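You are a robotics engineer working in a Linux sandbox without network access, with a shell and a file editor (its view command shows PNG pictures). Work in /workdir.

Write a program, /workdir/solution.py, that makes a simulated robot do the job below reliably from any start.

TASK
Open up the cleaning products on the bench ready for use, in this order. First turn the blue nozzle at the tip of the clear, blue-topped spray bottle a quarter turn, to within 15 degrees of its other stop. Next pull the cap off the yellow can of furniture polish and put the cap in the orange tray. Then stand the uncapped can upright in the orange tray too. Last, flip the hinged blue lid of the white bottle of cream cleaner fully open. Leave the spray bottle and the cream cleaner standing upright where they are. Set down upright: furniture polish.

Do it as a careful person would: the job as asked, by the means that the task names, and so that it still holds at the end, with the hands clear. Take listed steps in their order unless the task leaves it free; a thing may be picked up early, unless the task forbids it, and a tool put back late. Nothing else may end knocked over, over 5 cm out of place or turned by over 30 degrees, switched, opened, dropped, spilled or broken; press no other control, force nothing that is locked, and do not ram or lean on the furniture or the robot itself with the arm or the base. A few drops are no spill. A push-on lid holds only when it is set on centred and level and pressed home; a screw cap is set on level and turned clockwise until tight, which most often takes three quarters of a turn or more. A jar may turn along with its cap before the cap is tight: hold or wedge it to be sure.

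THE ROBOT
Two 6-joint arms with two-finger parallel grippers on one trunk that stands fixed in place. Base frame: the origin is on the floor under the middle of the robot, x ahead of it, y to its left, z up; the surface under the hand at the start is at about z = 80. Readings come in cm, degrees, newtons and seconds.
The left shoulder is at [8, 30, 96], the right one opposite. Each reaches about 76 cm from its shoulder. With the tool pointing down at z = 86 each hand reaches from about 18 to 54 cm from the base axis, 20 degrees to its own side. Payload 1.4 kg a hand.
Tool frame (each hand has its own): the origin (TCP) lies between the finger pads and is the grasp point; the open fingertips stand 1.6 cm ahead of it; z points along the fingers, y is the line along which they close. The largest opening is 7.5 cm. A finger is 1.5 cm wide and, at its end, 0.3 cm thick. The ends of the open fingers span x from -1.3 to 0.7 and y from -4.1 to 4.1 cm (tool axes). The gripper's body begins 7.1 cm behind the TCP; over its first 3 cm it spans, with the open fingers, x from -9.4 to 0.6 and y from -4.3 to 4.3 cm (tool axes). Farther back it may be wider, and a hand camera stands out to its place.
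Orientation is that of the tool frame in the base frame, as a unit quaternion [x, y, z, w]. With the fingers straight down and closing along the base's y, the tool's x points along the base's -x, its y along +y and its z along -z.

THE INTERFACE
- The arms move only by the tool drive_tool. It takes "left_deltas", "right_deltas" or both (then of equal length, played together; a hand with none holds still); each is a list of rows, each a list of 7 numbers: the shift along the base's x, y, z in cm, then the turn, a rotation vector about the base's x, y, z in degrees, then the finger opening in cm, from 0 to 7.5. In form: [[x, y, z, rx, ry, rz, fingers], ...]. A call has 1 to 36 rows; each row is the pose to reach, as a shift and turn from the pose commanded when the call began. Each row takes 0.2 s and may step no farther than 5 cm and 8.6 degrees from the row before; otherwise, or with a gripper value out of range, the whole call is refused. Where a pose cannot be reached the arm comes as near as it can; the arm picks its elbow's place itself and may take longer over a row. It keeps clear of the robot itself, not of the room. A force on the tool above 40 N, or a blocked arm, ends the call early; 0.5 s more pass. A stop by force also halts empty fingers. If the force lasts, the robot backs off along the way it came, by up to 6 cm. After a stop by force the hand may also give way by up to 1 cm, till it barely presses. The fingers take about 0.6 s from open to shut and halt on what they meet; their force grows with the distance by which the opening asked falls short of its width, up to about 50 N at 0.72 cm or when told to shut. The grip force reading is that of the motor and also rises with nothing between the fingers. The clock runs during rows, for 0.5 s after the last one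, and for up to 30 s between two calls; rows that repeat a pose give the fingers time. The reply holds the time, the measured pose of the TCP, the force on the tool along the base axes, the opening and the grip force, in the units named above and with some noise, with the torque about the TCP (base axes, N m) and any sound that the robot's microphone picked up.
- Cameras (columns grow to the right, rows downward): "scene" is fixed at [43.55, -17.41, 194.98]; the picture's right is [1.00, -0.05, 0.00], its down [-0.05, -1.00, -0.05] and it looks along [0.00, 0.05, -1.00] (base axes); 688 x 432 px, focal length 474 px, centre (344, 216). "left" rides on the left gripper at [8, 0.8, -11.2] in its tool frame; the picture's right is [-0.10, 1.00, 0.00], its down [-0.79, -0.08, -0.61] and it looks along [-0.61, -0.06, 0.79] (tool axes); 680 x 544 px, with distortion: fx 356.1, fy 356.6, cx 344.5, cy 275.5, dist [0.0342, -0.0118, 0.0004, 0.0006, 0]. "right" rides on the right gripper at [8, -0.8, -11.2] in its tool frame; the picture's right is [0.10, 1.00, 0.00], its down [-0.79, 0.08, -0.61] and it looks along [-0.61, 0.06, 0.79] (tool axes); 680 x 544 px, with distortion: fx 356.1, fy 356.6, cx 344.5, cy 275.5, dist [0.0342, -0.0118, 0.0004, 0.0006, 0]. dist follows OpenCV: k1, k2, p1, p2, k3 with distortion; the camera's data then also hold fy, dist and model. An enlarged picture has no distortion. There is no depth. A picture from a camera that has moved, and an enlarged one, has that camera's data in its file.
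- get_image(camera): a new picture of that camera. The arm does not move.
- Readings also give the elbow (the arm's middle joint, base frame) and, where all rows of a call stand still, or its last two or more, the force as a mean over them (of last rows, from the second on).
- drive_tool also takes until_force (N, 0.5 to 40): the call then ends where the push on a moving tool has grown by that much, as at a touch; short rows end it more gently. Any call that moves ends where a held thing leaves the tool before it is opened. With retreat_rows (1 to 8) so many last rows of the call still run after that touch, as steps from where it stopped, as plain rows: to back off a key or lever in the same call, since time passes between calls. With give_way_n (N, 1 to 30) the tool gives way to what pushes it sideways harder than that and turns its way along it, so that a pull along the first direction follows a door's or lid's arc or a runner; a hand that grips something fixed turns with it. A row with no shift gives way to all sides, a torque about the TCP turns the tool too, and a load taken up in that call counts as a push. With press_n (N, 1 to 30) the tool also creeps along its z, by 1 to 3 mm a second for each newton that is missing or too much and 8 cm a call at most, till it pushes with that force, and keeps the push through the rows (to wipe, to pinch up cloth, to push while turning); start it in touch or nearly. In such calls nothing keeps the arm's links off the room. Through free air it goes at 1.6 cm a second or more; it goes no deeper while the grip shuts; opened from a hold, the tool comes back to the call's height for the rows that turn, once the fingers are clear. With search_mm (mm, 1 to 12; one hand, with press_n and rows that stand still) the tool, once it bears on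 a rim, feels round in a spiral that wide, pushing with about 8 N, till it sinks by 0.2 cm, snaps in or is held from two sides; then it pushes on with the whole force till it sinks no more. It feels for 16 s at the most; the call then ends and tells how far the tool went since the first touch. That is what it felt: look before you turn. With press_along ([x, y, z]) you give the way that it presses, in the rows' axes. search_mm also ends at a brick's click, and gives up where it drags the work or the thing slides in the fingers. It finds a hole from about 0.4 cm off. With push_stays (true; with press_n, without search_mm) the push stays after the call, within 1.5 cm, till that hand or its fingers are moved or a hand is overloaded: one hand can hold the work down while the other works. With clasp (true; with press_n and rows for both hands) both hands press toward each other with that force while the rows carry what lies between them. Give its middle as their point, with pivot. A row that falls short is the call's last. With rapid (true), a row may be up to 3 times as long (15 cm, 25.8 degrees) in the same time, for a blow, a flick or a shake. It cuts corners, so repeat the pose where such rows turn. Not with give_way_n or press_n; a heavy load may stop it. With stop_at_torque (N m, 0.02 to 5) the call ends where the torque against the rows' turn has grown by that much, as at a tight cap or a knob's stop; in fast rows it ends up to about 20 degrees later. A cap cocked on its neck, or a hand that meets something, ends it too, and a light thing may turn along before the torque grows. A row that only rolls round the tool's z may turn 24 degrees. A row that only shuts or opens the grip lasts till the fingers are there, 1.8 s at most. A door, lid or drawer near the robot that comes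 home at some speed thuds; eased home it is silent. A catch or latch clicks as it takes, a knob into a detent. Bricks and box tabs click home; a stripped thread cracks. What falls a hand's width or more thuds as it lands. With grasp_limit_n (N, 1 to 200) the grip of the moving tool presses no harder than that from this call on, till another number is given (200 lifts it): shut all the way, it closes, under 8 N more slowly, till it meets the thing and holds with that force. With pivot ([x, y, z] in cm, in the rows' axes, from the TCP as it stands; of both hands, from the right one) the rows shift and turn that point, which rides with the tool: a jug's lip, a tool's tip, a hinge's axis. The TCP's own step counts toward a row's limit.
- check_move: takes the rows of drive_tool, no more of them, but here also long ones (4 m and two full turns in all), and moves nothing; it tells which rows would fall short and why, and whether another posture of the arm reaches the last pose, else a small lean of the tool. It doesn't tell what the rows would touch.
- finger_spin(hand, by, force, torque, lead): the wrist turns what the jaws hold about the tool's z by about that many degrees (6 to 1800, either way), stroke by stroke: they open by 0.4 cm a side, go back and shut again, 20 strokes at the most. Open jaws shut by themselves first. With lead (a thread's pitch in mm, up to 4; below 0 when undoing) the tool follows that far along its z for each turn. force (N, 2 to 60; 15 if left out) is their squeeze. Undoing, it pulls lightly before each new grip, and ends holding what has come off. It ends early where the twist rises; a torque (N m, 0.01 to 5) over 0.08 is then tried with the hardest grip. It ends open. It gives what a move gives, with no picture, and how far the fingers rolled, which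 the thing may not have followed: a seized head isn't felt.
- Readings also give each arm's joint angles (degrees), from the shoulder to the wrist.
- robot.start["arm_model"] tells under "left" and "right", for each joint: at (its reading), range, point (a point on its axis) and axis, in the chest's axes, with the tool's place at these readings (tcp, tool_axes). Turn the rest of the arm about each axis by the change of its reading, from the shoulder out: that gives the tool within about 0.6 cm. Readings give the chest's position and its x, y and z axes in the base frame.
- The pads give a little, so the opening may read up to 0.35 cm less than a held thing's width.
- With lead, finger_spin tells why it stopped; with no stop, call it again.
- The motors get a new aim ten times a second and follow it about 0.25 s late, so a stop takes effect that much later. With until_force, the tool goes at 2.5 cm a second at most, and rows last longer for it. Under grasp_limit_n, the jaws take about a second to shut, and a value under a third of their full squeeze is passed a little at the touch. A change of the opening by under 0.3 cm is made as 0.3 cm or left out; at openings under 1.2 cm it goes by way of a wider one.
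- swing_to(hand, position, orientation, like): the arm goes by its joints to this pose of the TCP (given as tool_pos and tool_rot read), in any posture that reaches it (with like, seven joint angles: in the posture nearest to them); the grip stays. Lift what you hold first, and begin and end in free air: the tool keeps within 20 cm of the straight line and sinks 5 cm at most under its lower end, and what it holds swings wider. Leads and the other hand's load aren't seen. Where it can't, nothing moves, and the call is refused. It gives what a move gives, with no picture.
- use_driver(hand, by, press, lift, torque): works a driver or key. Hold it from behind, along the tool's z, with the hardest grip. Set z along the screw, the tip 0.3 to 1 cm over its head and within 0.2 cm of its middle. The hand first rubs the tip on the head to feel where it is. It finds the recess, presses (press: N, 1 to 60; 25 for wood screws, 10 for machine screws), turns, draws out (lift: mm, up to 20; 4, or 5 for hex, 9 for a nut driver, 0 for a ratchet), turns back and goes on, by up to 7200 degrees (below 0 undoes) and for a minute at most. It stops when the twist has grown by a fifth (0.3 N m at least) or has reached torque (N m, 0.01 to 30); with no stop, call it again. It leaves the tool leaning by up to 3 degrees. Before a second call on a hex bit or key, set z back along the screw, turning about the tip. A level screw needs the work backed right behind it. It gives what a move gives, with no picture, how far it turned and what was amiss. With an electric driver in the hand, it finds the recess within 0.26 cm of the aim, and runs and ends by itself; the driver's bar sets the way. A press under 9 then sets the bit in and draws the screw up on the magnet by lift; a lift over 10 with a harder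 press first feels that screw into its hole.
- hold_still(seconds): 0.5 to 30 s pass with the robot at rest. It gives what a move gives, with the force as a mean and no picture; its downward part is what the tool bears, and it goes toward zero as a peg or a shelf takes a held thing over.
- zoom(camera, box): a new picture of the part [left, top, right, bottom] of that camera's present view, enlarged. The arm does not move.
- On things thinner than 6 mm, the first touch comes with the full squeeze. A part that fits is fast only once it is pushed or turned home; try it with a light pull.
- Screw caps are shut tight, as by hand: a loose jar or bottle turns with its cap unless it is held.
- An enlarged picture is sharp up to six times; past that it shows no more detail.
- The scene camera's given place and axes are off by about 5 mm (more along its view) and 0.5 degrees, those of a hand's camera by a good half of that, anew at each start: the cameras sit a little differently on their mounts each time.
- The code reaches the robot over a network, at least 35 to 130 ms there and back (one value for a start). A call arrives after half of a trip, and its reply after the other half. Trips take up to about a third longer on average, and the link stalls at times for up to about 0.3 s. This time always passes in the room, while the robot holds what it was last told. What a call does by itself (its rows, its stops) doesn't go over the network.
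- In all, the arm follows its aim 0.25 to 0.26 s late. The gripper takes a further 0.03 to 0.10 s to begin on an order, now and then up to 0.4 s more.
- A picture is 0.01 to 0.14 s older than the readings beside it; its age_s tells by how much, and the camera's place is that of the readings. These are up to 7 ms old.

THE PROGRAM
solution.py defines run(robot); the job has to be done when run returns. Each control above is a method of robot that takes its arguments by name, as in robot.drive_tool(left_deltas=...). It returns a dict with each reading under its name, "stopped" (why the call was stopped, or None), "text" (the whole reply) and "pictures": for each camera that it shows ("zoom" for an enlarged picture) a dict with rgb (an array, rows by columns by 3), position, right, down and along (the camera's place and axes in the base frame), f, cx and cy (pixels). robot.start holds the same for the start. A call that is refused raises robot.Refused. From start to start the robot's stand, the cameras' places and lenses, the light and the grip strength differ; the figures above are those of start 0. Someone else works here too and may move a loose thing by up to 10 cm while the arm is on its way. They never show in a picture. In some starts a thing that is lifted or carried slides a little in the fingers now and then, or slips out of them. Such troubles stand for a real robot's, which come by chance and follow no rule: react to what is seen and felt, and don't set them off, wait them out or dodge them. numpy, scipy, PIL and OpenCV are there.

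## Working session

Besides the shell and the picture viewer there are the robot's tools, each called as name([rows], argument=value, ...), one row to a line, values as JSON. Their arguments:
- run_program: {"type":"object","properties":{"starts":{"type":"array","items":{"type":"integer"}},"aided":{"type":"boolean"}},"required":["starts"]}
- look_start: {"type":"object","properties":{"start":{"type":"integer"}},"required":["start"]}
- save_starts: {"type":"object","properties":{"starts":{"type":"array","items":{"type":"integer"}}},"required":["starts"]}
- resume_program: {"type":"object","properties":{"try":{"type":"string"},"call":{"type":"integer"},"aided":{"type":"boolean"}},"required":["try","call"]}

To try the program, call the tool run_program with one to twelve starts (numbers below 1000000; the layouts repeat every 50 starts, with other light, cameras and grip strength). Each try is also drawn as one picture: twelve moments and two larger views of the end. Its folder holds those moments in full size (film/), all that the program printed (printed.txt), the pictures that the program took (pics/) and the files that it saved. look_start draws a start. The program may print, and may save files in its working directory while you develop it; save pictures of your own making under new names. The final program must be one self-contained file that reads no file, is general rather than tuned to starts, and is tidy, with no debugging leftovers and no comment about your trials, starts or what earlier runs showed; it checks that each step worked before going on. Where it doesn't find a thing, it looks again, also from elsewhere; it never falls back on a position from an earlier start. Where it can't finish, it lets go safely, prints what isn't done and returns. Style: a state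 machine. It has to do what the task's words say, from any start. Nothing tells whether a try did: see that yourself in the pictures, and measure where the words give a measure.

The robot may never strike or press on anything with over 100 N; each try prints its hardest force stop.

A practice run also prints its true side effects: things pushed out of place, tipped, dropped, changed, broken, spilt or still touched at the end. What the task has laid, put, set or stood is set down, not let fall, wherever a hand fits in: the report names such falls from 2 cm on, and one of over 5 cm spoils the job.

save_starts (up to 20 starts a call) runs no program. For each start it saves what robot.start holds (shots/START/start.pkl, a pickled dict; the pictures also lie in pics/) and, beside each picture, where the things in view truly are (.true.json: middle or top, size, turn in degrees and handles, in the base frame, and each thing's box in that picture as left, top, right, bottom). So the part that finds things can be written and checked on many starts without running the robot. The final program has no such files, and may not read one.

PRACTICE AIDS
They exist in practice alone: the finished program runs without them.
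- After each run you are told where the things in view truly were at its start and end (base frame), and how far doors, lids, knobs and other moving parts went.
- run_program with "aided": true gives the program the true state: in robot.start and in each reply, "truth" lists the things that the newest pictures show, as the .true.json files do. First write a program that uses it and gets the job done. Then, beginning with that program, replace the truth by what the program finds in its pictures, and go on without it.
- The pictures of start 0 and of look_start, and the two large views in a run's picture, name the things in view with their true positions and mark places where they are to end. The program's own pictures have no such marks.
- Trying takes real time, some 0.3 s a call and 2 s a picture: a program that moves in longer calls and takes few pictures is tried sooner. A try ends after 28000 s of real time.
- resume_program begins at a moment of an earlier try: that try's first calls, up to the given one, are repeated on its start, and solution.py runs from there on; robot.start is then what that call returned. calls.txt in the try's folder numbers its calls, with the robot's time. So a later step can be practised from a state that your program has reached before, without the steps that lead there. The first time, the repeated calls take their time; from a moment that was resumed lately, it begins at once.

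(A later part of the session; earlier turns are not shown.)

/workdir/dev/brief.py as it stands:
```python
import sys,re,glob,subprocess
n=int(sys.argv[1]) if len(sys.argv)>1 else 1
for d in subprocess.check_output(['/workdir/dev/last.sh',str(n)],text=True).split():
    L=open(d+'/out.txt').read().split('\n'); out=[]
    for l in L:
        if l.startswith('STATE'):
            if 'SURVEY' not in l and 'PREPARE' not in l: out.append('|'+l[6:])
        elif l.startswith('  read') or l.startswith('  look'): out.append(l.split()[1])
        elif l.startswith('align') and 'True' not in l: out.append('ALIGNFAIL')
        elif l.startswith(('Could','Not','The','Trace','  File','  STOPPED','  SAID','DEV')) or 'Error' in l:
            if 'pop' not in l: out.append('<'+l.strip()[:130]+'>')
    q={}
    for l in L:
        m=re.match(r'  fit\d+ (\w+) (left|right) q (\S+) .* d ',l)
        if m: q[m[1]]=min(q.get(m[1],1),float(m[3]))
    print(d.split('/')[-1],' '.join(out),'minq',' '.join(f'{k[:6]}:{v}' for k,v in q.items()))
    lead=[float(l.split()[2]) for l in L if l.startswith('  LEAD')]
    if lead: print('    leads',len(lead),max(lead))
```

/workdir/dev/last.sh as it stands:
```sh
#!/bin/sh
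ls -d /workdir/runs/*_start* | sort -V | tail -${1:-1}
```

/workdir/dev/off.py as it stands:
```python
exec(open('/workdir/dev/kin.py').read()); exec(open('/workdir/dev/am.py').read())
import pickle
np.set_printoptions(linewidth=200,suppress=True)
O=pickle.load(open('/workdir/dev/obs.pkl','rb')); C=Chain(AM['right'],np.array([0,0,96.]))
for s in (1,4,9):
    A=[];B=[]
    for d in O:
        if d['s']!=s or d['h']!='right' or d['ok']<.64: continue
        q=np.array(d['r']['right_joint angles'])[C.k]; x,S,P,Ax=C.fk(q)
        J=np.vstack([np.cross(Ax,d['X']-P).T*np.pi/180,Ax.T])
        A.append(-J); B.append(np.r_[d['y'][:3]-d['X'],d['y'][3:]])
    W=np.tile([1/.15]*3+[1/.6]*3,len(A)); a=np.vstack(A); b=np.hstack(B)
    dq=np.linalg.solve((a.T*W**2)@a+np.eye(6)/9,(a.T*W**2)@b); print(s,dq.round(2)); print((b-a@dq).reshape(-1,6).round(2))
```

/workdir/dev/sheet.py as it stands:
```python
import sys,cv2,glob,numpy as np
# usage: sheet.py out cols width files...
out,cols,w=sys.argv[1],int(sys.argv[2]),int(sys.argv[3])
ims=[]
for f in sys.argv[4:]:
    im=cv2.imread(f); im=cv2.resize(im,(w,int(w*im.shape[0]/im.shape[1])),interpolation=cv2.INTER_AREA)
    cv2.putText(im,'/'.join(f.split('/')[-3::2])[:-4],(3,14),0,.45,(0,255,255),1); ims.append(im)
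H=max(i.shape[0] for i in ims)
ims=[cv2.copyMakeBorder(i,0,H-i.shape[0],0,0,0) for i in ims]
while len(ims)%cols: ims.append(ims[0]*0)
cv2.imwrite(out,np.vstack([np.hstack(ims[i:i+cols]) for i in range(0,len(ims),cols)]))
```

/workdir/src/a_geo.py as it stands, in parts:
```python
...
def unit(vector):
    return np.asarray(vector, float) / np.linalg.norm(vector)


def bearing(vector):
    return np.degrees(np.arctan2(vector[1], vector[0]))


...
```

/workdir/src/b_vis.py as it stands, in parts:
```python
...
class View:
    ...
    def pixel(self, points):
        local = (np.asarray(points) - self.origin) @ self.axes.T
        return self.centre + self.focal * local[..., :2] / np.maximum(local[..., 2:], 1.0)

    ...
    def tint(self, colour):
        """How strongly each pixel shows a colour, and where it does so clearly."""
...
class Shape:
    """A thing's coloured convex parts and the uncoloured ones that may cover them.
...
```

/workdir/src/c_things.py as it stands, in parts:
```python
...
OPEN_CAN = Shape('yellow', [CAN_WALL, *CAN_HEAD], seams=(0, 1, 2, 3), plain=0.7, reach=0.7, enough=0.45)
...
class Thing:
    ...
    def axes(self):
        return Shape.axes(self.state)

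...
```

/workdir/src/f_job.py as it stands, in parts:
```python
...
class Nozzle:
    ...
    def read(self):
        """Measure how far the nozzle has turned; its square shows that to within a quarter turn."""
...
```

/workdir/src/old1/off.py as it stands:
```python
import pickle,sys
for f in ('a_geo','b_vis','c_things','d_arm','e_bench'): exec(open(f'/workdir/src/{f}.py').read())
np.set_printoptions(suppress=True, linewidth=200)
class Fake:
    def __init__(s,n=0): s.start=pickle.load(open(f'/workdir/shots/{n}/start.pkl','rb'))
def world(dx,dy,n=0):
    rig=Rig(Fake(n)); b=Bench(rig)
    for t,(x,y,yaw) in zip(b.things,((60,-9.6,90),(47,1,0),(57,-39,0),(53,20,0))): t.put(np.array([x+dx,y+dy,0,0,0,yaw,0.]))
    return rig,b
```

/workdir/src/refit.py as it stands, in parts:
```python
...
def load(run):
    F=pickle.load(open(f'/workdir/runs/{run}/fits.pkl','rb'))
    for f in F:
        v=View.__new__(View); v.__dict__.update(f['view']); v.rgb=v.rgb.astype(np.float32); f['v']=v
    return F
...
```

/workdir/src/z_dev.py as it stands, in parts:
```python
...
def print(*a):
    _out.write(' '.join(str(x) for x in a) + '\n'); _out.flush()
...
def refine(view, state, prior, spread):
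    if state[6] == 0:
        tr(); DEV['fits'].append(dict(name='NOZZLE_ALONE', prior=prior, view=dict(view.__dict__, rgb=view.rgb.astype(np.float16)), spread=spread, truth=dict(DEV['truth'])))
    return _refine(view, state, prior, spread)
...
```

```bash
cd /workdir; python3 dev/brief.py 8; awk '/STATE UNCAP/{f=1} f' runs/037_start531/out.txt | grep -v '     cal' | cut -c1-220 | head -120
```

```text
037_start505 |NOZZLE 0.0(0.0) 35.9(36.5) 74.0(72.7) 76.3(76.1) 90.5(90.0) |UNCAP |STOW_CAP |STOW_CAN |LID 100.5 150.1 minq SPRAY:0.83 CAPPED:0.7 CAP:0.87 OPEN_C:0.52 FLIP_T:0.75
037_start511 |NOZZLE -0.7(0.0) 45.5(43.6) 84.5(83.4) |UNCAP <Could not pull the cap off the can: the left arm does not reach that far.> |RECOVER |STOW_CAP |STOW_CAN |LID 76.7 149.7 minq SPRAY:0.84 CAPPED:0.73 CAP:0.88 OPEN_C:0.57 FLIP_T:0.71
037_start517 |NOZZLE 0.2(0.0) 40.6(40.4) 78.2(78.6) 90.0(89.6) |UNCAP |STOW_CAP |STOW_CAN |LID 82.1 150.2 minq SPRAY:0.8 CAPPED:0.72 CAP:0.84 OPEN_C:0.55 FLIP_T:0.77
037_start523 |NOZZLE 0.5(0.0) 34.6(35.2) 77.8(76.2) 83.6(83.7) |UNCAP |STOW_CAP |STOW_CAN |LID 91.5 150.0 minq SPRAY:0.85 CAPPED:0.73 CAP:0.85 OPEN_C:0.55 FLIP_T:0.74
037_start529 |NOZZLE 0.2(0.0) 34.9(32.9) 85.3(83.6) |UNCAP |STOW_CAP |STOW_CAN |LID 100.6 149.9 minq SPRAY:0.94 CAPPED:0.7 CAP:0.79 OPEN_C:0.56 FLIP_T:0.73
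037_start531 |NOZZLE -4.0(0.0) 33.3(32.1) 53.4(52.8) 75.3(73.2) 84.1(84.6) |UNCAP |STOW_CAP |STOW_CAN <Could not stand the can upright in the tray: the tray and the cap moved.> |RECOVER |STOW_CAN <Could not stand the can upright in the tray: there is no room to set the can down.> |RECOVER |STOW_CAN <Could not stand the can upright in the tray: there is no room to set the can down.> |RECOVER |UNLOAD <STOPPED stopped in row 5 (right hand): the arm was blocked; the commanded pose is now the measured one> <Could not empty the hands: a move was stopped: stopped in row 5 (right hand): the arm was blocked; the commanded pose is now the m> |RECOVER |UNLOAD <STOPPED stopped in row 5 (right hand): the arm was blocked; the commanded pose is now the measured one> <Could not empty the hands: a move was stopped: stopped in row 5 (right hand): the arm was blocked; the commanded pose is now the m> |RECOVER |UNLOAD <STOPPED stopped in row 5 (right hand): the arm was blocked; the commanded pose is now the measured one> <Could not empty the hands: a move was stopped: stopped in row 5 (right hand): the arm was blocked; the commanded pose is now the m> |RECOVER |UNLOAD <STOPPED stopped in row 4 (right hand): the held thing left the tool; the commanded pose is now the measured one> <Could not empty the hands: a move was stopped: stopped in row 4 (right hand): the held thing left the tool; the commanded pose is > |RECOVER <Could not look the bench over: the can moved.> |RECOVER |STOW_CAN <Could not stand the can upright in the tray: no hand can bring the can to the tray.> |RECOVER |STOW_CAN <Could not stand the can upright in the tray: no hand can bring the can to the tray.> |RECOVER <Not done: stand the can upright in the tray.> <Not done: flip the cream cleaner's lid open.> minq SPRAY:0.8 CAPPED:0.72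 CAP:0.8 OPEN_C:0.31
    leads 26 9.28
037_start547 |NOZZLE -0.2(0.0) 33.1(44.5) 83.1(82.8) |UNCAP |STOW_CAP |STOW_CAN |LID 75.4 150.3 minq SPRAY:0.9 CAPPED:0.74 CAP:0.68 OPEN_C:0.56 FLIP_T:0.76
037_start552 |NOZZLE -0.1(0.0) 40.5(40.1) 76.6(77.5) 89.8(89.9) |UNCAP |STOW_CAP |STOW_CAN |LID 82.2 150.2 minq SPRAY:0.91 CAPPED:0.71 CAP:0.74 OPEN_C:0.57 FLIP_T:0.77
STATE UNCAP
   T
  plan_pull [55, -55]
  fit31 TRAY scene q 0.65 [58.98 29.26 84.19 -0.02  0.   -0.26  0.  ]
  fit32 CAPPED_CAN left q 0.87 [52.73 10.25 98.64 -0.64 -0.76 -0.02  0.  ] d [-0.2  -0.1  -0.36 -0.64 -0.76 -0.02  0.  ]
  fit33 TRAY scene q 0.65 [58.98 29.26 84.19 -0.02  0.   -0.26  0.  ]
  fit34 TRAY scene q 0.64 [58.98 29.26 84.2  -0.02  0.   -0.26  0.  ]
  fit35 CAPPED_CAN right q 0.76 [52.42 10.91 99.44  0.13 -0.29  0.05  0.  ] d [-0.45  0.64  0.64  0.13 -0.29  0.05  0.  ]
  settle 2 [ 0.03  0.   -0.04]
  fit36 CAPPED_CAN right q 0.72 [52.68 10.54 99.36  0.19  0.03 -0.05  0.  ] d [-0.07 -0.19 -0.    0.19  0.03 -0.05  0.  ]
  settle 2 [-0.03 -0.05 -0.11]
  fit37 CAPPED_CAN right q 0.77 [52.66 10.52 99.34  0.29 -0.05 -0.03  0.  ] d [-0.04 -0.04  0.    0.29 -0.05 -0.03  0.  ]
  settle 2 [ 0.09  0.12 -0.08]
  fit38 CAPPED_CAN left q 0.84 [52.79 10.36 98.85 -0.18 -0.46  0.07  0.  ] d [ 0.12 -0.17 -0.15 -0.18 -0.46  0.07  0.  ]
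  settle 1 [-0.   -0.06  0.23]
  fit39 CAPPED_CAN left q 0.80 [52.71 10.38 99.   -0.15 -0.24  0.01  0.  ] d [-0.07  0.    0.11 -0.15 -0.24  0.01  0.  ]
  settle 1 [ 0.01 -0.15 -0.12]
  fit40 CAPPED_CAN left q 0.82 [52.69 10.36 99.04 -0.17 -0.25  0.03  0.  ] d [-0.03 -0.02  0.06 -0.17 -0.25  0.03  0.  ]
  settle 5 [ 0.02  0.11 -0.09]
  SAID ['heard: pop']
STATE SURVEY
   T cap=[52.1, 10.9, 106.3]/2
  fit41 SPRAY scene q 0.93 [ 65.54  -0.18 105.44  -0.01  -0.08  88.45  84.06]
  fit42 FLIP_TOP scene q 0.89 [ 62.73 -29.93  99.95  -0.     0.    -1.9   -0.  ]
  fit43 TRAY scene q 0.62 [58.93 29.21 84.35 -0.01  0.01 -0.28  0.  ]
STATE STOW_CAP
   T
  fit44 CAP left q 0.95 [ 52.83  10.4  106.42  -0.75  -2.71   0.78   0.  ] d [ 0.01  0.14  0.1   0.17 -0.52  0.78  0.  ]
  check_hold [ 52.8  10.4 106.4  -0.8  -2.7   0.    0. ]
   T
  plan_landing (array([53.94480557, 33.23763974, 80.4       ]), -75)
  settle 2 [ 0.02  0.11 -0.01]
  fit45 CAP left q 0.98 [53.95 33.29 90.16 -2.13  0.22 -0.48  0.  ] d [-0.01 -0.03 -0.03 -0.07  0.21 -0.48  0.  ]
  check_hold [54.  33.3 90.2 -2.1  0.2  0.   0. ]
   T can=[52.0, 11.0, 89.8]/0 cap=[53.4, 33.7, 90.1]/2
  settle 1 [-0.02 -0.03 -0.17]
  fit46 CAP left q 0.80 [53.9  33.25 84.22 -1.55 -0.95  0.01  0.  ] d [-0.03  0.05 -0.11 -1.3  -0.74  0.01  0.  ]
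  check_hold [53.9 33.3 84.2 -1.6 -1.   0.   0. ]
   T cap=[53.4, 33.9, 84.1]/2
  release 
   T cap=[53.4, 33.7, 83.0]/0
  fit47 CAP left q 0.89 [53.79 33.32 82.94 -1.54  0.14 -0.11  0.  ] d [-0.1   0.05 -0.37 -1.46 -0.05 -0.11  0.  ]
STATE SURVEY
   T
  fit48 SPRAY scene q 0.94 [ 65.54  -0.18 105.43  -0.01  -0.08  88.45  84.06]
  fit49 FLIP_TOP scene q 0.89 [ 62.74 -29.93  99.94  -0.     0.    -1.86  -0.  ]
  fit50 TRAY scene q 0.95 [58.97 29.25 84.21 -0.04 -0.01 -0.27  0.  ]
  fit51 CAP scene q 0.61 [54.43 32.98 81.91 -1.54  0.14  0.    0.  ]
STATE STOW_CAN
   T
  fit52 OPEN_CAN right q 0.58 [52.81 10.4  99.36  0.08  0.56  0.04  0.  ] d [ 0.1  -0.1   0.01 -0.28  0.39  0.04  0.  ]
  check_hold [52.8 10.4 99.4  0.1  0.6 -0.   0. ]
   T
  LEAD right 3.23
  settle 2 [-0.16 -0.   -0.48]
  fit53 OPEN_CAN right q 0.39 [ 51.75  10.93 106.24  -0.01   1.     0.01   0.  ] d [-0.9   0.55  0.09 -0.22  0.43  0.01  0.  ]
  check_hold [ 52.7  10.4 106.2   0.2   0.6  -0.    0. ]
   T can=[50.9, 10.6, 91.2]/3
  plan_landing (array([52.95257415, 25.28299658, 80.4       ]), 75)
  fit54 TRAY scene q 0.88 [ 60.33  36.71  84.23  -0.05  -0.01 -14.83   0.  ]
  fit55 CAP scene q 0.70 [57.06 41.68 81.27 -1.53  0.15  0.    0.  ]
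Could not stand the can upright in the tray: the tray and the cap moved.
STATE RECOVER
   T can=[51.9, 24.9, 92.3]/2 cap=[55.9, 42.2, 83.0]/0 tray=[59.3, 37.5, 82.6]/0
STATE SURVEY
   T
  fit56 SPRAY scene q 0.94 [ 65.53  -0.18 105.46  -0.02  -0.08  88.45  84.06]
  fit57 FLIP_TOP scene q 0.89 [ 62.73 -29.92  99.96  -0.     0.    -1.9   -0.  ]
  fit58 TRAY scene q 0.89 [ 60.33  36.71  84.21  -0.05  -0.01 -14.83   0.  ]
  fit59 CAP scene q 0.79 [57.17 41.81 80.83 -1.51  0.16  0.    0.  ]
STATE STOW_CAN
   T
  fit60 OPEN_CAN right q 0.36 [ 52.9   24.92 107.13   1.22  -0.59   0.01   0.  ] d [-0.1  -0.05 -0.34  0.14  0.39  0.01  0.  ]
  check_hold [ 53.   25.  107.5   1.1  -1.    0.    0. ]
   T
  plan_landing None
Could not stand the can upright in the tray: there is no room to set the can down.
STATE RECOVER
   T
STATE SURVEY
   T
  fit61 SPRAY scene q 0.94 [ 65.53  -0.18 105.45  -0.02  -0.08  88.45  84.06]
  fit62 FLIP_TOP scene q 0.89 [ 62.74 -29.94  99.94  -0.     0.    -1.89  -0.  ]
  fit63 TRAY scene q 0.89 [ 60.34  36.71  84.23  -0.05  -0.01 -14.83   0.  ]
  fit64 CAP scene q 0.84 [57.23 41.89 80.59 -1.49  0.17  0.    0.  ]
STATE STOW_CAN
   T
  fit65 OPEN_CAN right q 0.34 [ 53.03  25.26 107.64   1.83  -0.74   0.     0.  ] d [0.04 0.29 0.18 0.75 0.25 0.   0.  ]
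  check_hold [ 53.   25.  107.5   1.1  -1.    0.    0. ]
   T
  plan_landing None
Could not stand the can upright in the tray: there is no room to set the can down.
STATE RECOVER
   T
STATE SURVEY
   T
  fit66 SPRAY scene q 0.94 [ 65.53  -0.18 105.46  -0.02  -0.08  88.45  84.06]
  fit67 FLIP_TOP scene q 0.89 [ 62.74 -29.94  99.94  -0.     0.    -1.88  -0.  ]
  fit68 TRAY scene q 0.89 [ 60.33  36.71  84.21  -0.05  -0.01 -14.83   0.  ]
  fit69 CAP scene q 0.86 [57.26 41.92 80.49 -1.46  0.18  0.    0.  ]
STATE UNLOAD
   T
  fit70 OPEN_CAN right q 0.33 [ 53.    25.29 107.6    1.75  -0.75  -0.01   0.  ] d [ 0.    0.32  0.13  0.67  0.23 -0.01  0.  ]
  check_hold [ 53.   25.  107.5   1.1  -1.    0.    0. ]
   T
  plan_landing (array([52., 22., 80.]), 75)
  LEAD right 3.62
  LEAD right 3.47
  settle 1 [ 0.18 -0.15  0.14]
  fit71 OPEN_CAN right q 0.31 [ 51.63  22.01 106.98   0.19   0.15   0.02   0.  ] d [-0.58  0.16  0.63  0.21 -0.08  0.02  0.  ]
  check_hold [ 52.2  21.8 106.3  -0.    0.2   0.    0. ]
   T can=[50.5, 21.8, 91.3]/3
  LEAD right 5.33
  LEAD right 9.28
  STOPPED stopped in row 5 (right hand): the arm was blocked; the commanded pose is now the measured one
Could not empty the hands: a move was stopped: stopped in row 5 (right hand): the arm was blocked; the commanded pose is now the measured one.
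STATE RECOVER
   T can=[51.2, 21.8, 89.8]/2
STATE SURVEY
   T
```

View /workdir/runs/037_start531/film.png

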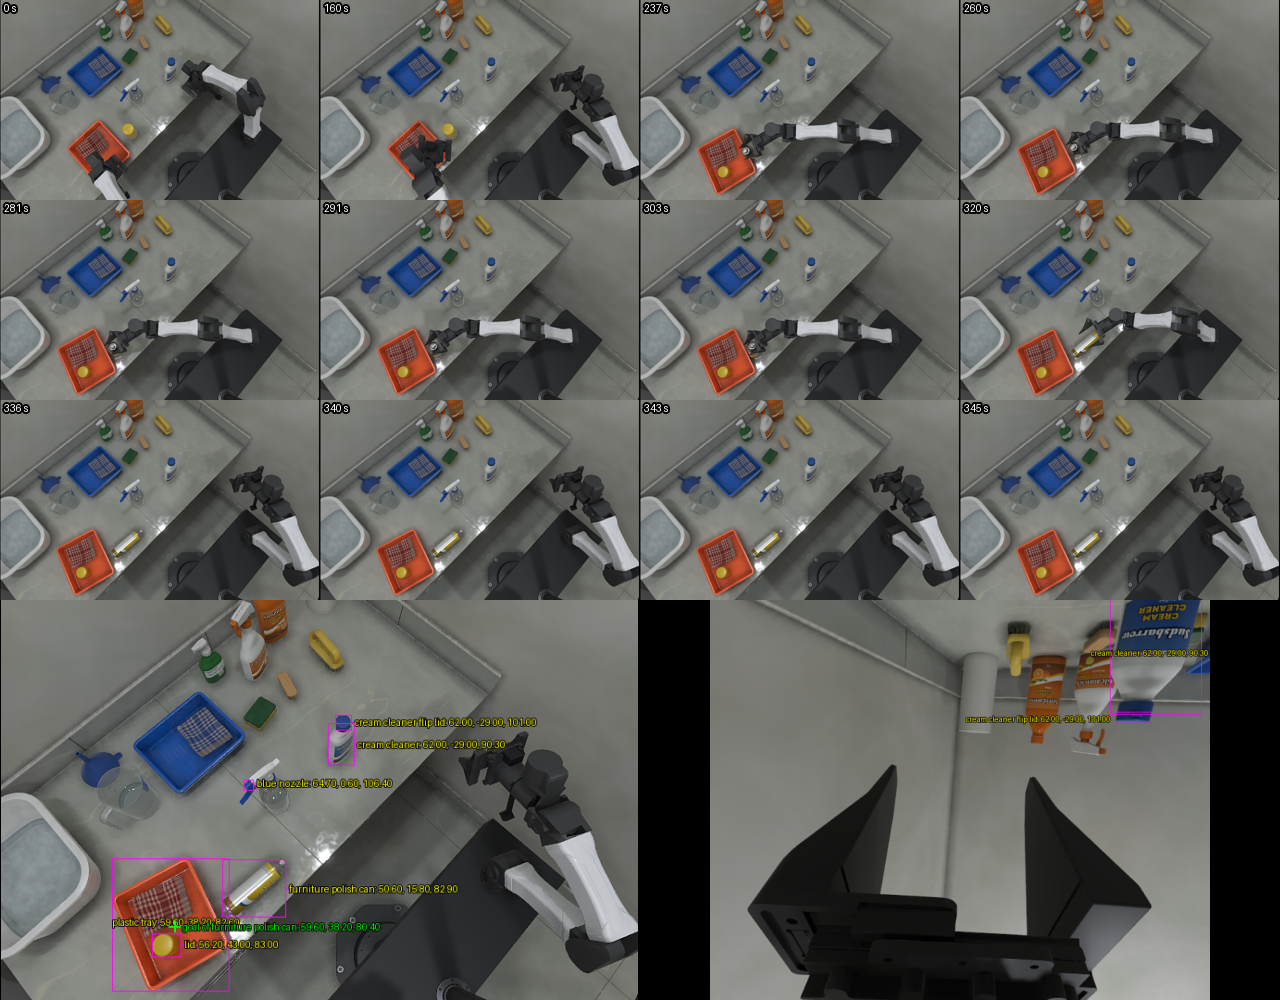

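```bash
cd /workdir; python3 dev/sheet.py pics/s.png 3 450 runs/037_start531/fit52.jpg runs/037_start531/fit53.jpg runs/037_start531/fit60.jpg runs/037_start531/fit71.jpg $(ls runs/037_start529/fit*.jpg | sed -n '40,41p'); grep -n OPEN_CAN runs/037_start529/out.txt; awk '/STATE UNLOAD/{n++} n>=2' runs/037_start531/out.txt | grep -v '     cal' | cut -c1-200 | head -90
```

```text
106:  fit40 OPEN_CAN right q 0.62 [46.29  6.91 99.1  -0.13  0.16  0.07  0.  ] d [-0.03 -0.06 -0.08 -0.15  0.11  0.07  0.  ]
110:  fit41 OPEN_CAN right q 0.56 [ 46.12   6.86 106.34  -0.21  -0.27  -0.01   0.  ] d [-0.   -0.03 -0.04 -0.3  -0.09 -0.01  0.  ]
115:  fit42 OPEN_CAN right q 0.61 [ 45.65  21.86 106.34   0.15   0.31   0.07   0.  ] d [ 0.   -0.08 -0.01  0.15  0.13  0.07  0.  ]
119:  fit43 OPEN_CAN right q 0.60 [ 45.66  22.07 101.01   0.12  -0.14   0.07   0.  ] d [-0.01 -0.03  0.04  0.28  0.08  0.07  0.  ]
124:  fit44 OPEN_CAN right q 0.64 [45.97 22.21 99.88  0.2  -0.09 -0.    0.  ] d [ 0.22  0.31  0.04 -0.54  0.19 -0.    0.  ]
128:  fit46 OPEN_CAN scene q 0.70 [45.87 22.28 99.37  0.31  0.1  -0.    0.  ]
157:  fit56 OPEN_CAN scene q 0.71 [45.91 22.31 99.21  0.32  0.2  -0.    0.  ]
STATE UNLOAD
   T
  fit76 OPEN_CAN right q 0.39 [ 51.46  22.14 104.58  -1.78  -0.65  -0.03   0.  ] d [-0.96 -0.29 -0.27 -0.18  0.36 -0.03  0.  ]
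  check_hold [ 52.4  22.4 104.9  -1.6  -1.    0.    0. ]
   T
  LEAD right 4.13
  LEAD right 5.77
  LEAD right 6.76
  LEAD right 7.33
  settle 4 [-0.21 -0.07 -0.53]
  fit77 OPEN_CAN right q 0.35 [ 51.46  22.53 105.91   0.3   -2.6    0.01   0.  ] d [-0.48  0.45 -0.23 -0.18  0.26  0.01  0.  ]
  check_hold [ 51.9  22.1 106.1   0.5  -2.9   0.    0. ]
   T can=[51.3, 21.9, 90.8]/4
  plan_landing (array([52., 22., 80.]), 75)
  LEAD right 6.43
  LEAD right 5.59
  LEAD right 5.83
  settle 2 [ 0.01 -0.05 -0.22]
  fit78 OPEN_CAN right q 0.36 [ 51.68  22.57 105.81  -1.15   1.44  -0.     0.  ] d [-0.48  0.48 -0.17 -0.1   0.28 -0.    0.  ]
  check_hold [ 52.2  22.1 106.   -1.1   1.2   0.    0. ]
   T can=[50.5, 21.5, 90.8]/3
  LEAD right 3.4
  LEAD right 7.45
  STOPPED stopped in row 5 (right hand): the arm was blocked; the commanded pose is now the measured one
Could not empty the hands: a move was stopped: stopped in row 5 (right hand): the arm was blocked; the commanded pose is now the measured one.
STATE RECOVER
   T can=[51.9, 22.7, 90.0]/8
STATE SURVEY
   T
  fit79 SPRAY scene q 0.94 [ 65.53  -0.18 105.45  -0.02  -0.08  88.45  84.06]
  fit80 FLIP_TOP scene q 0.90 [ 62.73 -29.93  99.95  -0.     0.    -1.94  -0.  ]
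  fit81 TRAY scene q 0.99 [ 60.34  36.71  84.21  -0.06  -0.02 -14.83   0.  ]
  fit82 CAP scene q 0.89 [57.28 41.95 80.39 -1.42  0.2   0.    0.  ]
STATE UNLOAD
   T
  fit83 OPEN_CAN right q 0.46 [ 52.23  22.3  104.38  -1.01  -2.32  -0.04   0.  ] d [-0.52 -0.35 -0.67 -0.27 -1.13 -0.04  0.  ]
  check_hold [ 52.2  22.3 104.4  -1.   -2.3   0.    0. ]
   T
  LEAD right 4.64
  LEAD right 6.02
  LEAD right 6.47
  settle 3 [ 0.02 -0.24 -0.36]
  fit84 OPEN_CAN right q 0.44 [ 52.08  21.92 106.24   0.36  -3.2    0.02   0.  ] d [-0.1   0.02 -0.09  0.14 -0.31  0.02  0.  ]
  check_hold [ 52.2  21.9 106.3   0.2  -2.9   0.    0. ]
   T can=[51.7, 22.8, 91.7]/9
  plan_landing (array([52., 22., 80.]), 75)
  LEAD right 6.67
  LEAD right 6.78
  settle 1 [-0.14  0.1  -0.1 ]
  fit85 OPEN_CAN right q 0.38 [ 51.85  21.62 105.32   0.03  -0.21  -0.04   0.  ] d [-0.04 -0.47 -0.79 -0.07 -0.39 -0.04  0.  ]
  check_hold [ 51.9  22.1 106.1   0.1   0.2  -0.    0. ]
   T can=[50.9, 22.7, 91.5]/9
  LEAD right 5.0
  STOPPED stopped in row 5 (right hand): the arm was blocked; the commanded pose is now the measured one
Could not empty the hands: a move was stopped: stopped in row 5 (right hand): the arm was blocked; the commanded pose is now the measured one.
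STATE RECOVER
   T can=[52.2, 23.3, 90.1]/12 cap=[55.9, 42.4, 83.0]/0 tray=[59.4, 37.7, 82.6]/0
STATE SURVEY
   T
  fit86 SPRAY scene q 0.94 [ 65.53  -0.18 105.45  -0.02  -0.08  88.46  84.06]
  fit87 FLIP_TOP scene q 0.89 [ 62.73 -29.93  99.96  -0.     0.    -1.9   -0.  ]
  fit88 TRAY scene q 0.99 [ 60.41  36.91  84.2   -0.06  -0.02 -15.03   0.  ]
  fit89 CAP scene q 0.87 [57.34 42.11 80.42 -1.39  0.21  0.    0.  ]
STATE UNLOAD
   T
  fit90 OPEN_CAN right q 0.42 [ 52.76  22.4  103.84  -3.01  -1.65   0.08   0.  ] d [-0.27 -0.37 -0.58 -0.07 -2.14  0.08  0.  ]
  check_hold [ 53.   22.8 104.4  -2.9   0.5   0.    0. ]
   T
  LEAD right 4.6
  LEAD right 6.02
  LEAD right 6.39
  settle 3 [-0.19  0.03 -0.33]
  fit91 OPEN_CAN right q 0.39 [ 52.42  22.23 105.86  -1.14  -3.32  -0.01   0.  ] d [-0.23 -0.33 -0.51 -0.03 -2.18 -0.01  0.  ]
  check_hold [ 52.6  22.6 106.4  -1.1  -1.1   0.    0. ]
   T can=[51.9, 23.8, 91.9]/14 cap=[56.2, 43.0, 83.0]/0 tray=[59.6, 38.2, 82.6]/0
  plan_landing (array([52., 22., 80.]), 75)
  LEAD right 6.0
  LEAD right 5.4
  LEAD right 5.42
  settle 2 [ 0.01 -0.01 -0.01]
  fit92 OPEN_CAN right q 0.35 [ 51.78  22.22 105.74  -0.48  -1.7    0.03   0.  ] d [-0.3   0.17 -0.45 -0.03 -2.26  0.03  0.  ]
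  check_hold [ 52.1  22.  106.2  -0.4   0.6   0.    0. ]
   T can=[51.2, 23.2, 91.8]/15
  STOPPED stopped in row 4 (right hand): the held thing left the tool; the commanded pose is now the measured one
Could not empty the hands: a move was stopped: stopped in row 4 (right hand): the held thing left the tool; the commanded pose is now the measured one.
STATE RECOVER
   T can=[51.3, 18.6, 89.0]/43
STATE SURVEY
   T can=[50.6, 15.8, 82.9]/90
  fit93 OPEN_CAN scene q 0.52 [51.54 23.1  99.42 -0.04  0.02 -0.    0.  ]
```

View /workdir/pics/s.png

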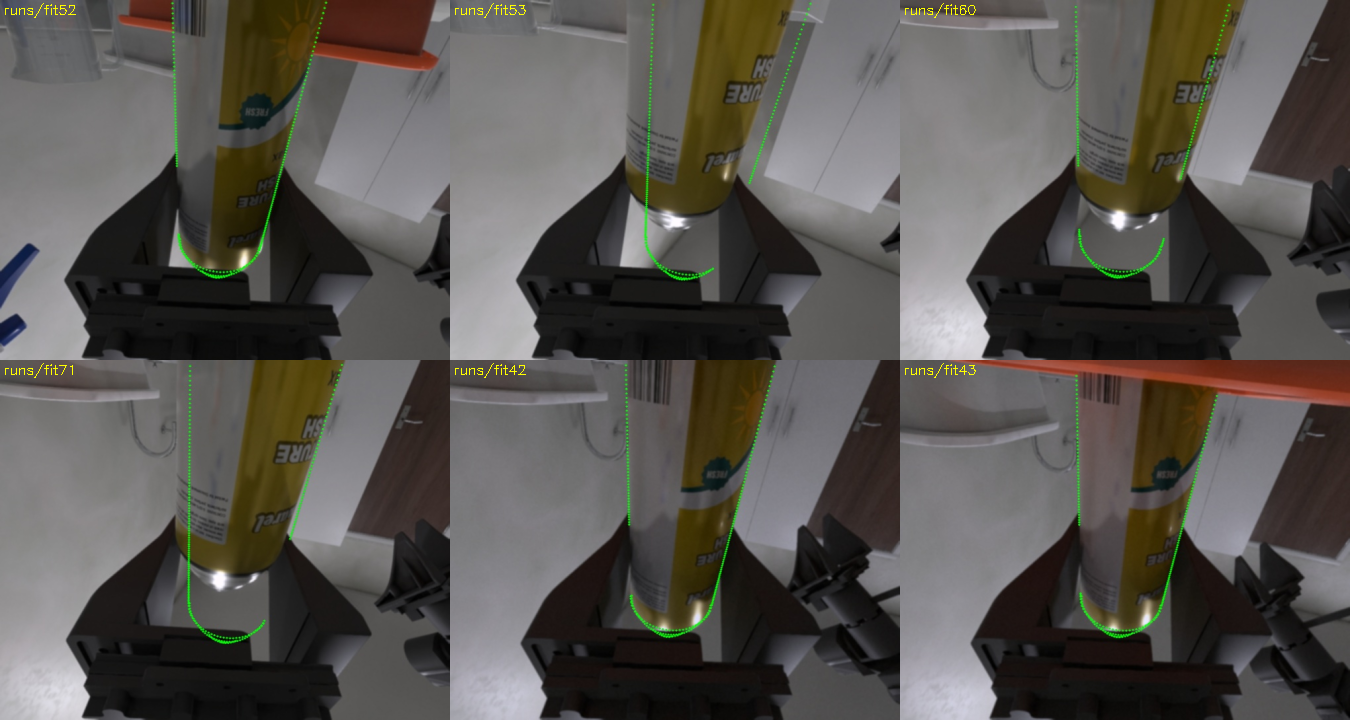

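```bash
cd /workdir/src; cat refit.py off.py ed.py; ls ../runs | tail -30; grep -n "drive_tool\|zoom" ../runs/037_start531/calls.txt | sed -n '225,262p' | cut -c1-200; grep -h "CAP left" ../runs/03[4-7]*/out.txt | grep -v CAPPED | awk -F'd \\[' '{print $2}' | awk '{s=sqrt($1*$1+$2*$2+$3*$3); if (s>0.45 || $4*$4+$5*$5>16) print}' | head -30
```

```text
exec(open('/workdir/src/off.py').read())
import os
def load(run):
    F=pickle.load(open(f'/workdir/runs/{run}/fits.pkl','rb'))
    for f in F:
        v=View.__new__(View); v.__dict__.update(f['view']); v.rgb=v.rgb.astype(np.float32); f['v']=v
    return F
def overlay(shape,view,state,name):
    im = view.rgb.clip(0,255).astype(np.uint8); a, b, t, n = shape.contour(view, state); P = shape.points(state)
    for u in view.pixel(P[a] + t * (P[b] - P[a])): cv2.circle(im, (int(u[0] * 16 - 8), int(u[1] * 16 - 8)), 14, (0, 255, 0), -1, cv2.LINE_AA, 4)
    cv2.imwrite(name, im[..., ::-1])
if __name__=='__main__':
    F=load(sys.argv[1])
    for j,k in enumerate(map(int,sys.argv[2:])):
        f=F[k]; sh=globals()[f['name']]; o=sh.fit(f['v'],f['guesses'],f['radius'],f['spread'],f.get("prior"))[0]
        print(k,f['name'],'q %.2f -> %.2f'%(f['out'][1],o[1]),f['out'][0].round(2),o[0].round(2), None if o[2] is None else np.sqrt(np.diag(o[2])).round(2)); overlay(sh,f['v'],o[0],f'/workdir/pics/r{j}.png')
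import pickle,sys
for f in ('a_geo','b_vis','c_things','d_arm','e_bench','f_job'): exec(open(f'/workdir/src/{f}.py').read())
np.set_printoptions(suppress=True, linewidth=200)
class Fake:
    def __init__(s,n=0): s.start=pickle.load(open(f'/workdir/shots/{n}/start.pkl','rb'))
def world(dx,dy,n=0):
    rig=Rig(Fake(n)); b=Bench(rig)
    for t,(x,y,yaw) in zip(b.things,((60,-9.6,90),(47,1,0),(57,-39,0),(53,20,0))): t.put(np.array([x+dx,y+dy,0,0,0,yaw,0.]))
    return rig,b
def sub(f,a,b):
    s=open(f).read(); assert a in s,(f,a); open(f,'w').write(s.replace(a,b))
def between(f,a,b,new):
    s=open(f).read(); i=s.index(a); j=s.index(b,i); open(f,'w').write(s[:i]+new+s[j:])
027_start4
027_start9
028_start109
028_start250
028_start27
028_start4
029_start109
030_start109
031_start109
032_start109
033_start103
033_start109
034_start305
034_start316
034_start337
034_start348
034_start359
034_start381
035_start316
036_start316
036_start359
036_start409
037_start505
037_start511
037_start517
037_start523
037_start529
037_start531
037_start547
037_start552
312:312 300.4 s drive_tool
316:316 300.8 s zoom
317:317 301.7 s zoom
318:318 302.1 s zoom
319:319 302.4 s zoom
321:321 302.7 s zoom
323:323 304.9 s drive_tool
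324:324 306.4 s drive_tool
325:325 307.9 s drive_tool
326:326 307.9 s zoom
329:329 310.3 s drive_tool
331:331 311.8 s drive_tool
332:332 313.2 s drive_tool
333:333 313.3 s zoom
335:335 314.9 s drive_tool
337:337 317.0 s drive_tool
338:338 319.6 s drive_tool
341:341 319.9 s zoom
342:342 321.6 s zoom
343:343 322.7 s zoom
344:344 324.6 s zoom
345:345 326.2 s zoom
346:346 327.3 s zoom
347:347 328.9 s zoom
351:351 336.4 s drive_tool
354:354 336.7 s zoom
355:355 337.6 s zoom
356:356 338.3 s zoom
357:357 338.8 s zoom
358:358 339.0 s zoom
363:363 339.8 s zoom
364:364 340.7 s zoom
365:365 341.4 s zoom
366:366 341.9 s zoom
367:367 342.1 s zoom
372:372 342.9 s zoom
373:373 343.7 s zoom
374:374 344.5 s zoom
-0.03  0.06  0.01 -4.04 -2.28  0.77  0.  ]
 0.76 -0.56 -0.17 -2.71 -4.09  2.38  0.  ]
 0.4  -0.09  0.29  2.14  8.11  0.    0.  ]
-1.42  0.52 -0.19 -0.18  0.09 -0.92  0.  ]
 0.39 -0.65 -0.34 -1.15 -2.3   1.95  0.  ]
 0.19 -0.05  0.62 -1.18  2.48 -0.04  0.  ]
-1.07  0.61  0.35  0.32  1.79 -0.16  0.  ]
 0.28 -0.35 -0.04 -3.   -4.04  1.53  0.  ]
 0.09 -0.28 -0.17 -4.06  1.18  2.22  0.  ]
 0.07 -0.55  0.15  6.86  1.76 -0.17  0.  ]
-0.44  1.43 -0.11 -0.72  0.25 -0.34  0.  ]
 0.06 -0.06 -0.02  1.77  4.68 -0.08  0.  ]
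 0.14  0.01  0.49  0.28 -0.22  1.19  0.  ]
-0.03  0.   -0.04  1.04  3.95  0.14  0.  ]
```

```bash
cd /workdir/src; cat > t14.py <<'E'
exec(open('/workdir/src/refit.py').read().split("if __name__")[0])
import time
for run in sys.argv[1:]:
    F=load(run); n=0
    for k,f in enumerate(F):
        if f['name']!='OPEN_CAN' or f['v'].camera!='right' or f['prior'] is None: continue
        n+=1
        if n>4: break
        v=f['v']; p=f['prior']; ax=Shape.axes(p)[:,2]; toward=unit((v.origin-p[:3])*[1,1,0])
        row=[]
        for s in np.arange(0,6.1,1.0):
            best=max((OPEN_CAN.refine(v,g,g,[.6,.6,.6,1.5,1.5,2.5,.01]) for g in [p+np.r_[-s*ax+b*toward,0,0,0,0] for b in (0,1.3)]),key=lambda r:r[1])
            row.append('%.2f@%.1f'%(best[1],(p-best[0])[:3]@ax))
        print(run,k,*row)
E
python3 t14.py 037_start531 037_start505 037_start511 037_start517 037_start523 037_start529 037_start547 037_start552 036_start316 036_start359 036_start409
```

```text
037_start531 52 0.65@0.3 0.62@0.5 0.59@1.8 0.62@3.2 0.57@3.7 0.51@4.0 0.45@6.2
037_start531 53 0.43@0.1 0.41@0.8 0.40@1.5 0.36@3.0 0.42@4.3 0.59@5.4 0.41@5.9
037_start531 60 0.38@0.1 0.49@0.8 0.42@1.8 0.32@3.5 0.44@4.3 0.63@5.6 0.64@5.6
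037_start531 65 0.31@-0.1 0.35@1.0 0.40@2.0 0.33@3.5 0.44@4.3 0.63@5.6 0.64@5.7
037_start505 51 0.66@0.0 0.56@0.4 0.62@1.7 0.58@3.1 0.57@3.5 0.57@4.7 0.56@5.8
037_start505 52 0.59@0.0 0.56@0.4 0.62@1.6 0.58@3.1 0.61@3.6 0.53@5.1 0.52@6.0
037_start505 53 0.62@0.2 0.53@0.7 0.61@1.7 0.57@3.1 0.56@3.6 0.50@5.0 0.54@5.7
037_start505 54 0.58@-0.0 0.52@0.7 0.58@1.8 0.60@2.9 0.56@3.5 0.51@4.9 0.49@5.8
037_start511 39 0.59@-0.1 0.58@1.0 0.59@1.3 0.60@3.2 0.56@3.7 0.45@5.2 0.52@6.4
037_start511 40 0.58@0.0 0.48@0.8 0.56@1.3 0.53@3.1 0.56@3.8 0.52@5.1 0.52@5.8
037_start511 41 0.58@0.2 0.52@1.3 0.55@1.4 0.59@3.2 0.54@3.8 0.55@5.1 0.58@6.2
037_start511 42 0.57@0.0 0.53@0.9 0.57@1.2 0.64@3.0 0.59@3.6 0.54@5.4 0.59@6.2
037_start517 52 0.69@0.1 0.58@1.0 0.58@1.5 0.65@3.1 0.61@3.6 0.49@5.3 0.52@6.2
037_start517 53 0.66@0.1 0.55@0.9 0.58@1.5 0.63@3.0 0.61@3.4 0.61@4.8 0.51@5.1
037_start517 54 0.58@0.4 0.53@0.6 0.45@1.5 0.53@2.9 0.62@3.9 0.53@4.3 0.45@6.0
037_start517 55 0.56@0.1 0.43@0.6 0.44@1.5 0.63@3.0 0.61@3.5 0.46@4.5 0.53@5.9
037_start523 47 0.59@-0.1 0.65@0.3 0.59@1.9 0.57@3.2 0.58@3.7 0.45@5.2 0.50@6.4
037_start523 48 0.59@-0.1 0.47@1.1 0.56@1.7 0.56@3.0 0.53@3.6 0.52@5.2 0.56@6.1
037_start523 49 0.56@0.3 0.52@0.9 0.57@1.8 0.51@3.3 0.56@3.9 0.53@5.3 0.59@5.6
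037_start523 50 0.55@0.0 0.53@0.7 0.55@1.7 0.52@3.1 0.58@3.8 0.54@5.0 0.58@5.6
037_start529 40 0.63@0.0 0.59@0.5 0.63@1.7 0.60@3.0 0.61@3.5 0.51@4.4 0.49@5.7
037_start529 41 0.56@0.0 0.51@0.6 0.60@1.5 0.60@2.9 0.57@3.4 0.48@5.1 0.58@5.7
037_start529 42 0.61@-0.0 0.59@0.7 0.63@1.6 0.58@3.0 0.57@3.5 0.48@5.1 0.46@6.3
037_start529 43 0.59@-0.0 0.55@0.6 0.60@1.6 0.60@3.1 0.56@3.5 0.47@5.0 0.42@6.1
037_start547 48 0.65@0.1 0.59@0.3 0.61@1.7 0.63@3.1 0.61@3.6 0.53@4.6 0.50@5.5
037_start547 49 0.61@0.1 0.56@0.2 0.61@1.6 0.61@3.0 0.61@3.5 0.55@5.0 0.54@5.6
037_start547 51 0.56@-0.0 0.45@1.2 0.56@1.5 0.58@2.9 0.55@3.4 0.45@4.9 0.45@6.1
037_start547 52 0.62@0.1 0.51@0.4 0.60@1.6 0.60@3.0 0.56@3.5 0.44@4.9 0.54@5.8
037_start552 48 0.68@0.1 0.52@0.6 0.66@1.6 0.62@3.0 0.62@3.5 0.52@5.1 0.50@5.3
037_start552 49 0.63@0.1 0.57@0.2 0.63@1.6 0.59@3.0 0.61@3.4 0.55@4.7 0.53@4.9
037_start552 53 0.58@-0.0 0.44@0.5 0.62@1.5 0.60@2.9 0.59@3.3 0.45@4.7 0.45@6.1
037_start552 54 0.66@0.0 0.55@0.3 0.65@1.5 0.61@2.9 0.60@3.4 0.46@4.8 0.48@6.0
036_start316 74 0.70@0.0 0.67@0.2 0.60@1.8 0.59@3.0 0.56@3.6 0.46@5.2 0.48@6.2
036_start316 75 0.69@-0.1 0.66@0.2 0.61@1.8 0.58@3.0 0.53@3.7 0.49@5.3 0.50@6.1
036_start316 77 0.64@0.3 0.64@0.4 0.55@1.3 0.59@3.2 0.55@3.9 0.47@5.0 0.43@6.4
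036_start316 78 0.62@0.0 0.59@0.3 0.60@1.6 0.56@3.1 0.54@3.6 0.45@5.5 0.45@6.0
036_start359 44 0.65@0.1 0.58@0.6 0.63@1.5 0.62@2.8 0.57@3.9 0.52@4.7 0.47@5.7
036_start359 45 0.65@0.0 0.55@0.6 0.65@2.0 0.61@3.0 0.54@4.0 0.49@4.8 0.49@5.9
036_start359 50 0.63@-0.0 0.56@0.3 0.66@1.8 0.68@2.7 0.60@3.9 0.57@4.6 0.51@5.4
036_start359 55 0.67@0.0 0.54@0.7 0.69@1.9 0.71@2.7 0.68@3.5 0.57@4.6 0.53@5.8
036_start409 49 0.62@0.1 0.58@0.4 0.61@1.6 0.57@2.6 0.58@4.0 0.52@4.8 0.59@6.0
036_start409 50 0.62@0.1 0.50@0.8 0.61@1.2 0.64@2.7 0.60@3.9 0.56@4.8 0.55@5.8
036_start409 51 0.57@0.0 0.53@0.6 0.62@1.5 0.61@2.9 0.55@3.9 0.53@5.0 0.48@5.8
036_start409 52 0.61@-0.1 0.48@1.0 0.61@1.4 0.61@2.6 0.58@3.8 0.55@4.9 0.47@5.8
```

```bash
cd /workdir/src; cat > t15.py <<'E'
exec(open('/workdir/src/refit.py').read().split("if __name__")[0])
ims=[]
for run in sys.argv[1:]:
    F=load(run); n=0
    for k,f in enumerate(F):
        if f['name']!='OPEN_CAN' or f['v'].camera!='right' or f['prior'] is None: continue
        n+=1
        if n not in (1,2,4): continue
        v=f['v']; p=f['prior']; A=Shape.axes(p); h0=bearing((v.origin-p[:3])@A)
        zs=np.arange(-1,-13,-0.1); an=np.radians(h0+np.arange(-50,51,2))
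        P=np.stack(np.broadcast_arrays(2.78*np.cos(an)[None],2.78*np.sin(an)[None],zs[:,None]),-1)@A.T+p[:3]
        px=v.pixel(P).astype(np.float32)-0.5
        im=cv2.remap(v.rgb,px[...,0],px[...,1],cv2.INTER_LINEAR); m=cv2.remap(v.tint('yellow')[1].astype(np.float32),px[...,0],px[...,1],cv2.INTER_LINEAR)
        t=np.hstack([im,np.dstack([m*255]*3)]).clip(0,255).astype(np.uint8); t[20,::4]=(255,0,0)
        ims.append(np.pad(t,((2,2),(2,2),(0,0)),constant_values=128))
        share=m.mean(1); print(run,k,np.round(zs[np.argmax(share>0.3)],1),np.round(zs[np.argmax(share>0.5)],1))
while len(ims)%9: ims.append(ims[0]*0)
im=np.vstack([np.hstack(ims[i:i+9]) for i in range(0,len(ims),9)])
cv2.imwrite('/workdir/pics/s.png',cv2.resize(im[...,::-1],None,fx=1.4,fy=1.4))
E
python3 t15.py 037_start531 037_start505 037_start511 037_start517 037_start523 037_start529 037_start547 037_start552 036_start316 036_start359 036_start409 034_start381 | paste - - -
```

```text
037_start531 52 -2.9 -3.0	037_start531 53 -7.6 -7.8	037_start531 65 -7.9 -8.0
037_start505 51 -2.9 -3.0	037_start505 52 -3.0 -3.1	037_start505 54 -3.0 -3.1
037_start511 39 -3.0 -3.1	037_start511 40 -3.2 -3.3	037_start511 42 -3.2 -3.3
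037_start517 52 -3.1 -3.2	037_start517 53 -3.2 -3.4	037_start517 55 -3.1 -3.2
037_start523 47 -3.0 -3.0	037_start523 48 -2.9 -3.0	037_start523 50 -3.1 -3.2
037_start529 40 -3.0 -3.0	037_start529 41 -3.0 -3.0	037_start529 43 -3.1 -3.2
037_start547 48 -3.0 -3.0	037_start547 49 -3.1 -3.1	037_start547 52 -3.0 -3.1
037_start552 48 -2.9 -3.0	037_start552 49 -3.0 -3.1	037_start552 54 -3.0 -3.1
036_start316 74 -2.9 -2.9	036_start316 75 -3.0 -3.0	036_start316 78 -3.1 -3.1
036_start359 44 -3.1 -3.2	036_start359 45 -3.0 -3.1	036_start359 55 -3.0 -3.1
036_start409 49 -3.1 -3.2	036_start409 50 -3.1 -3.2	036_start409 52 -3.1 -3.2
034_start381 49 -2.9 -3.0	034_start381 50 -3.1 -3.2	034_start381 52 -3.2 -3.2
```

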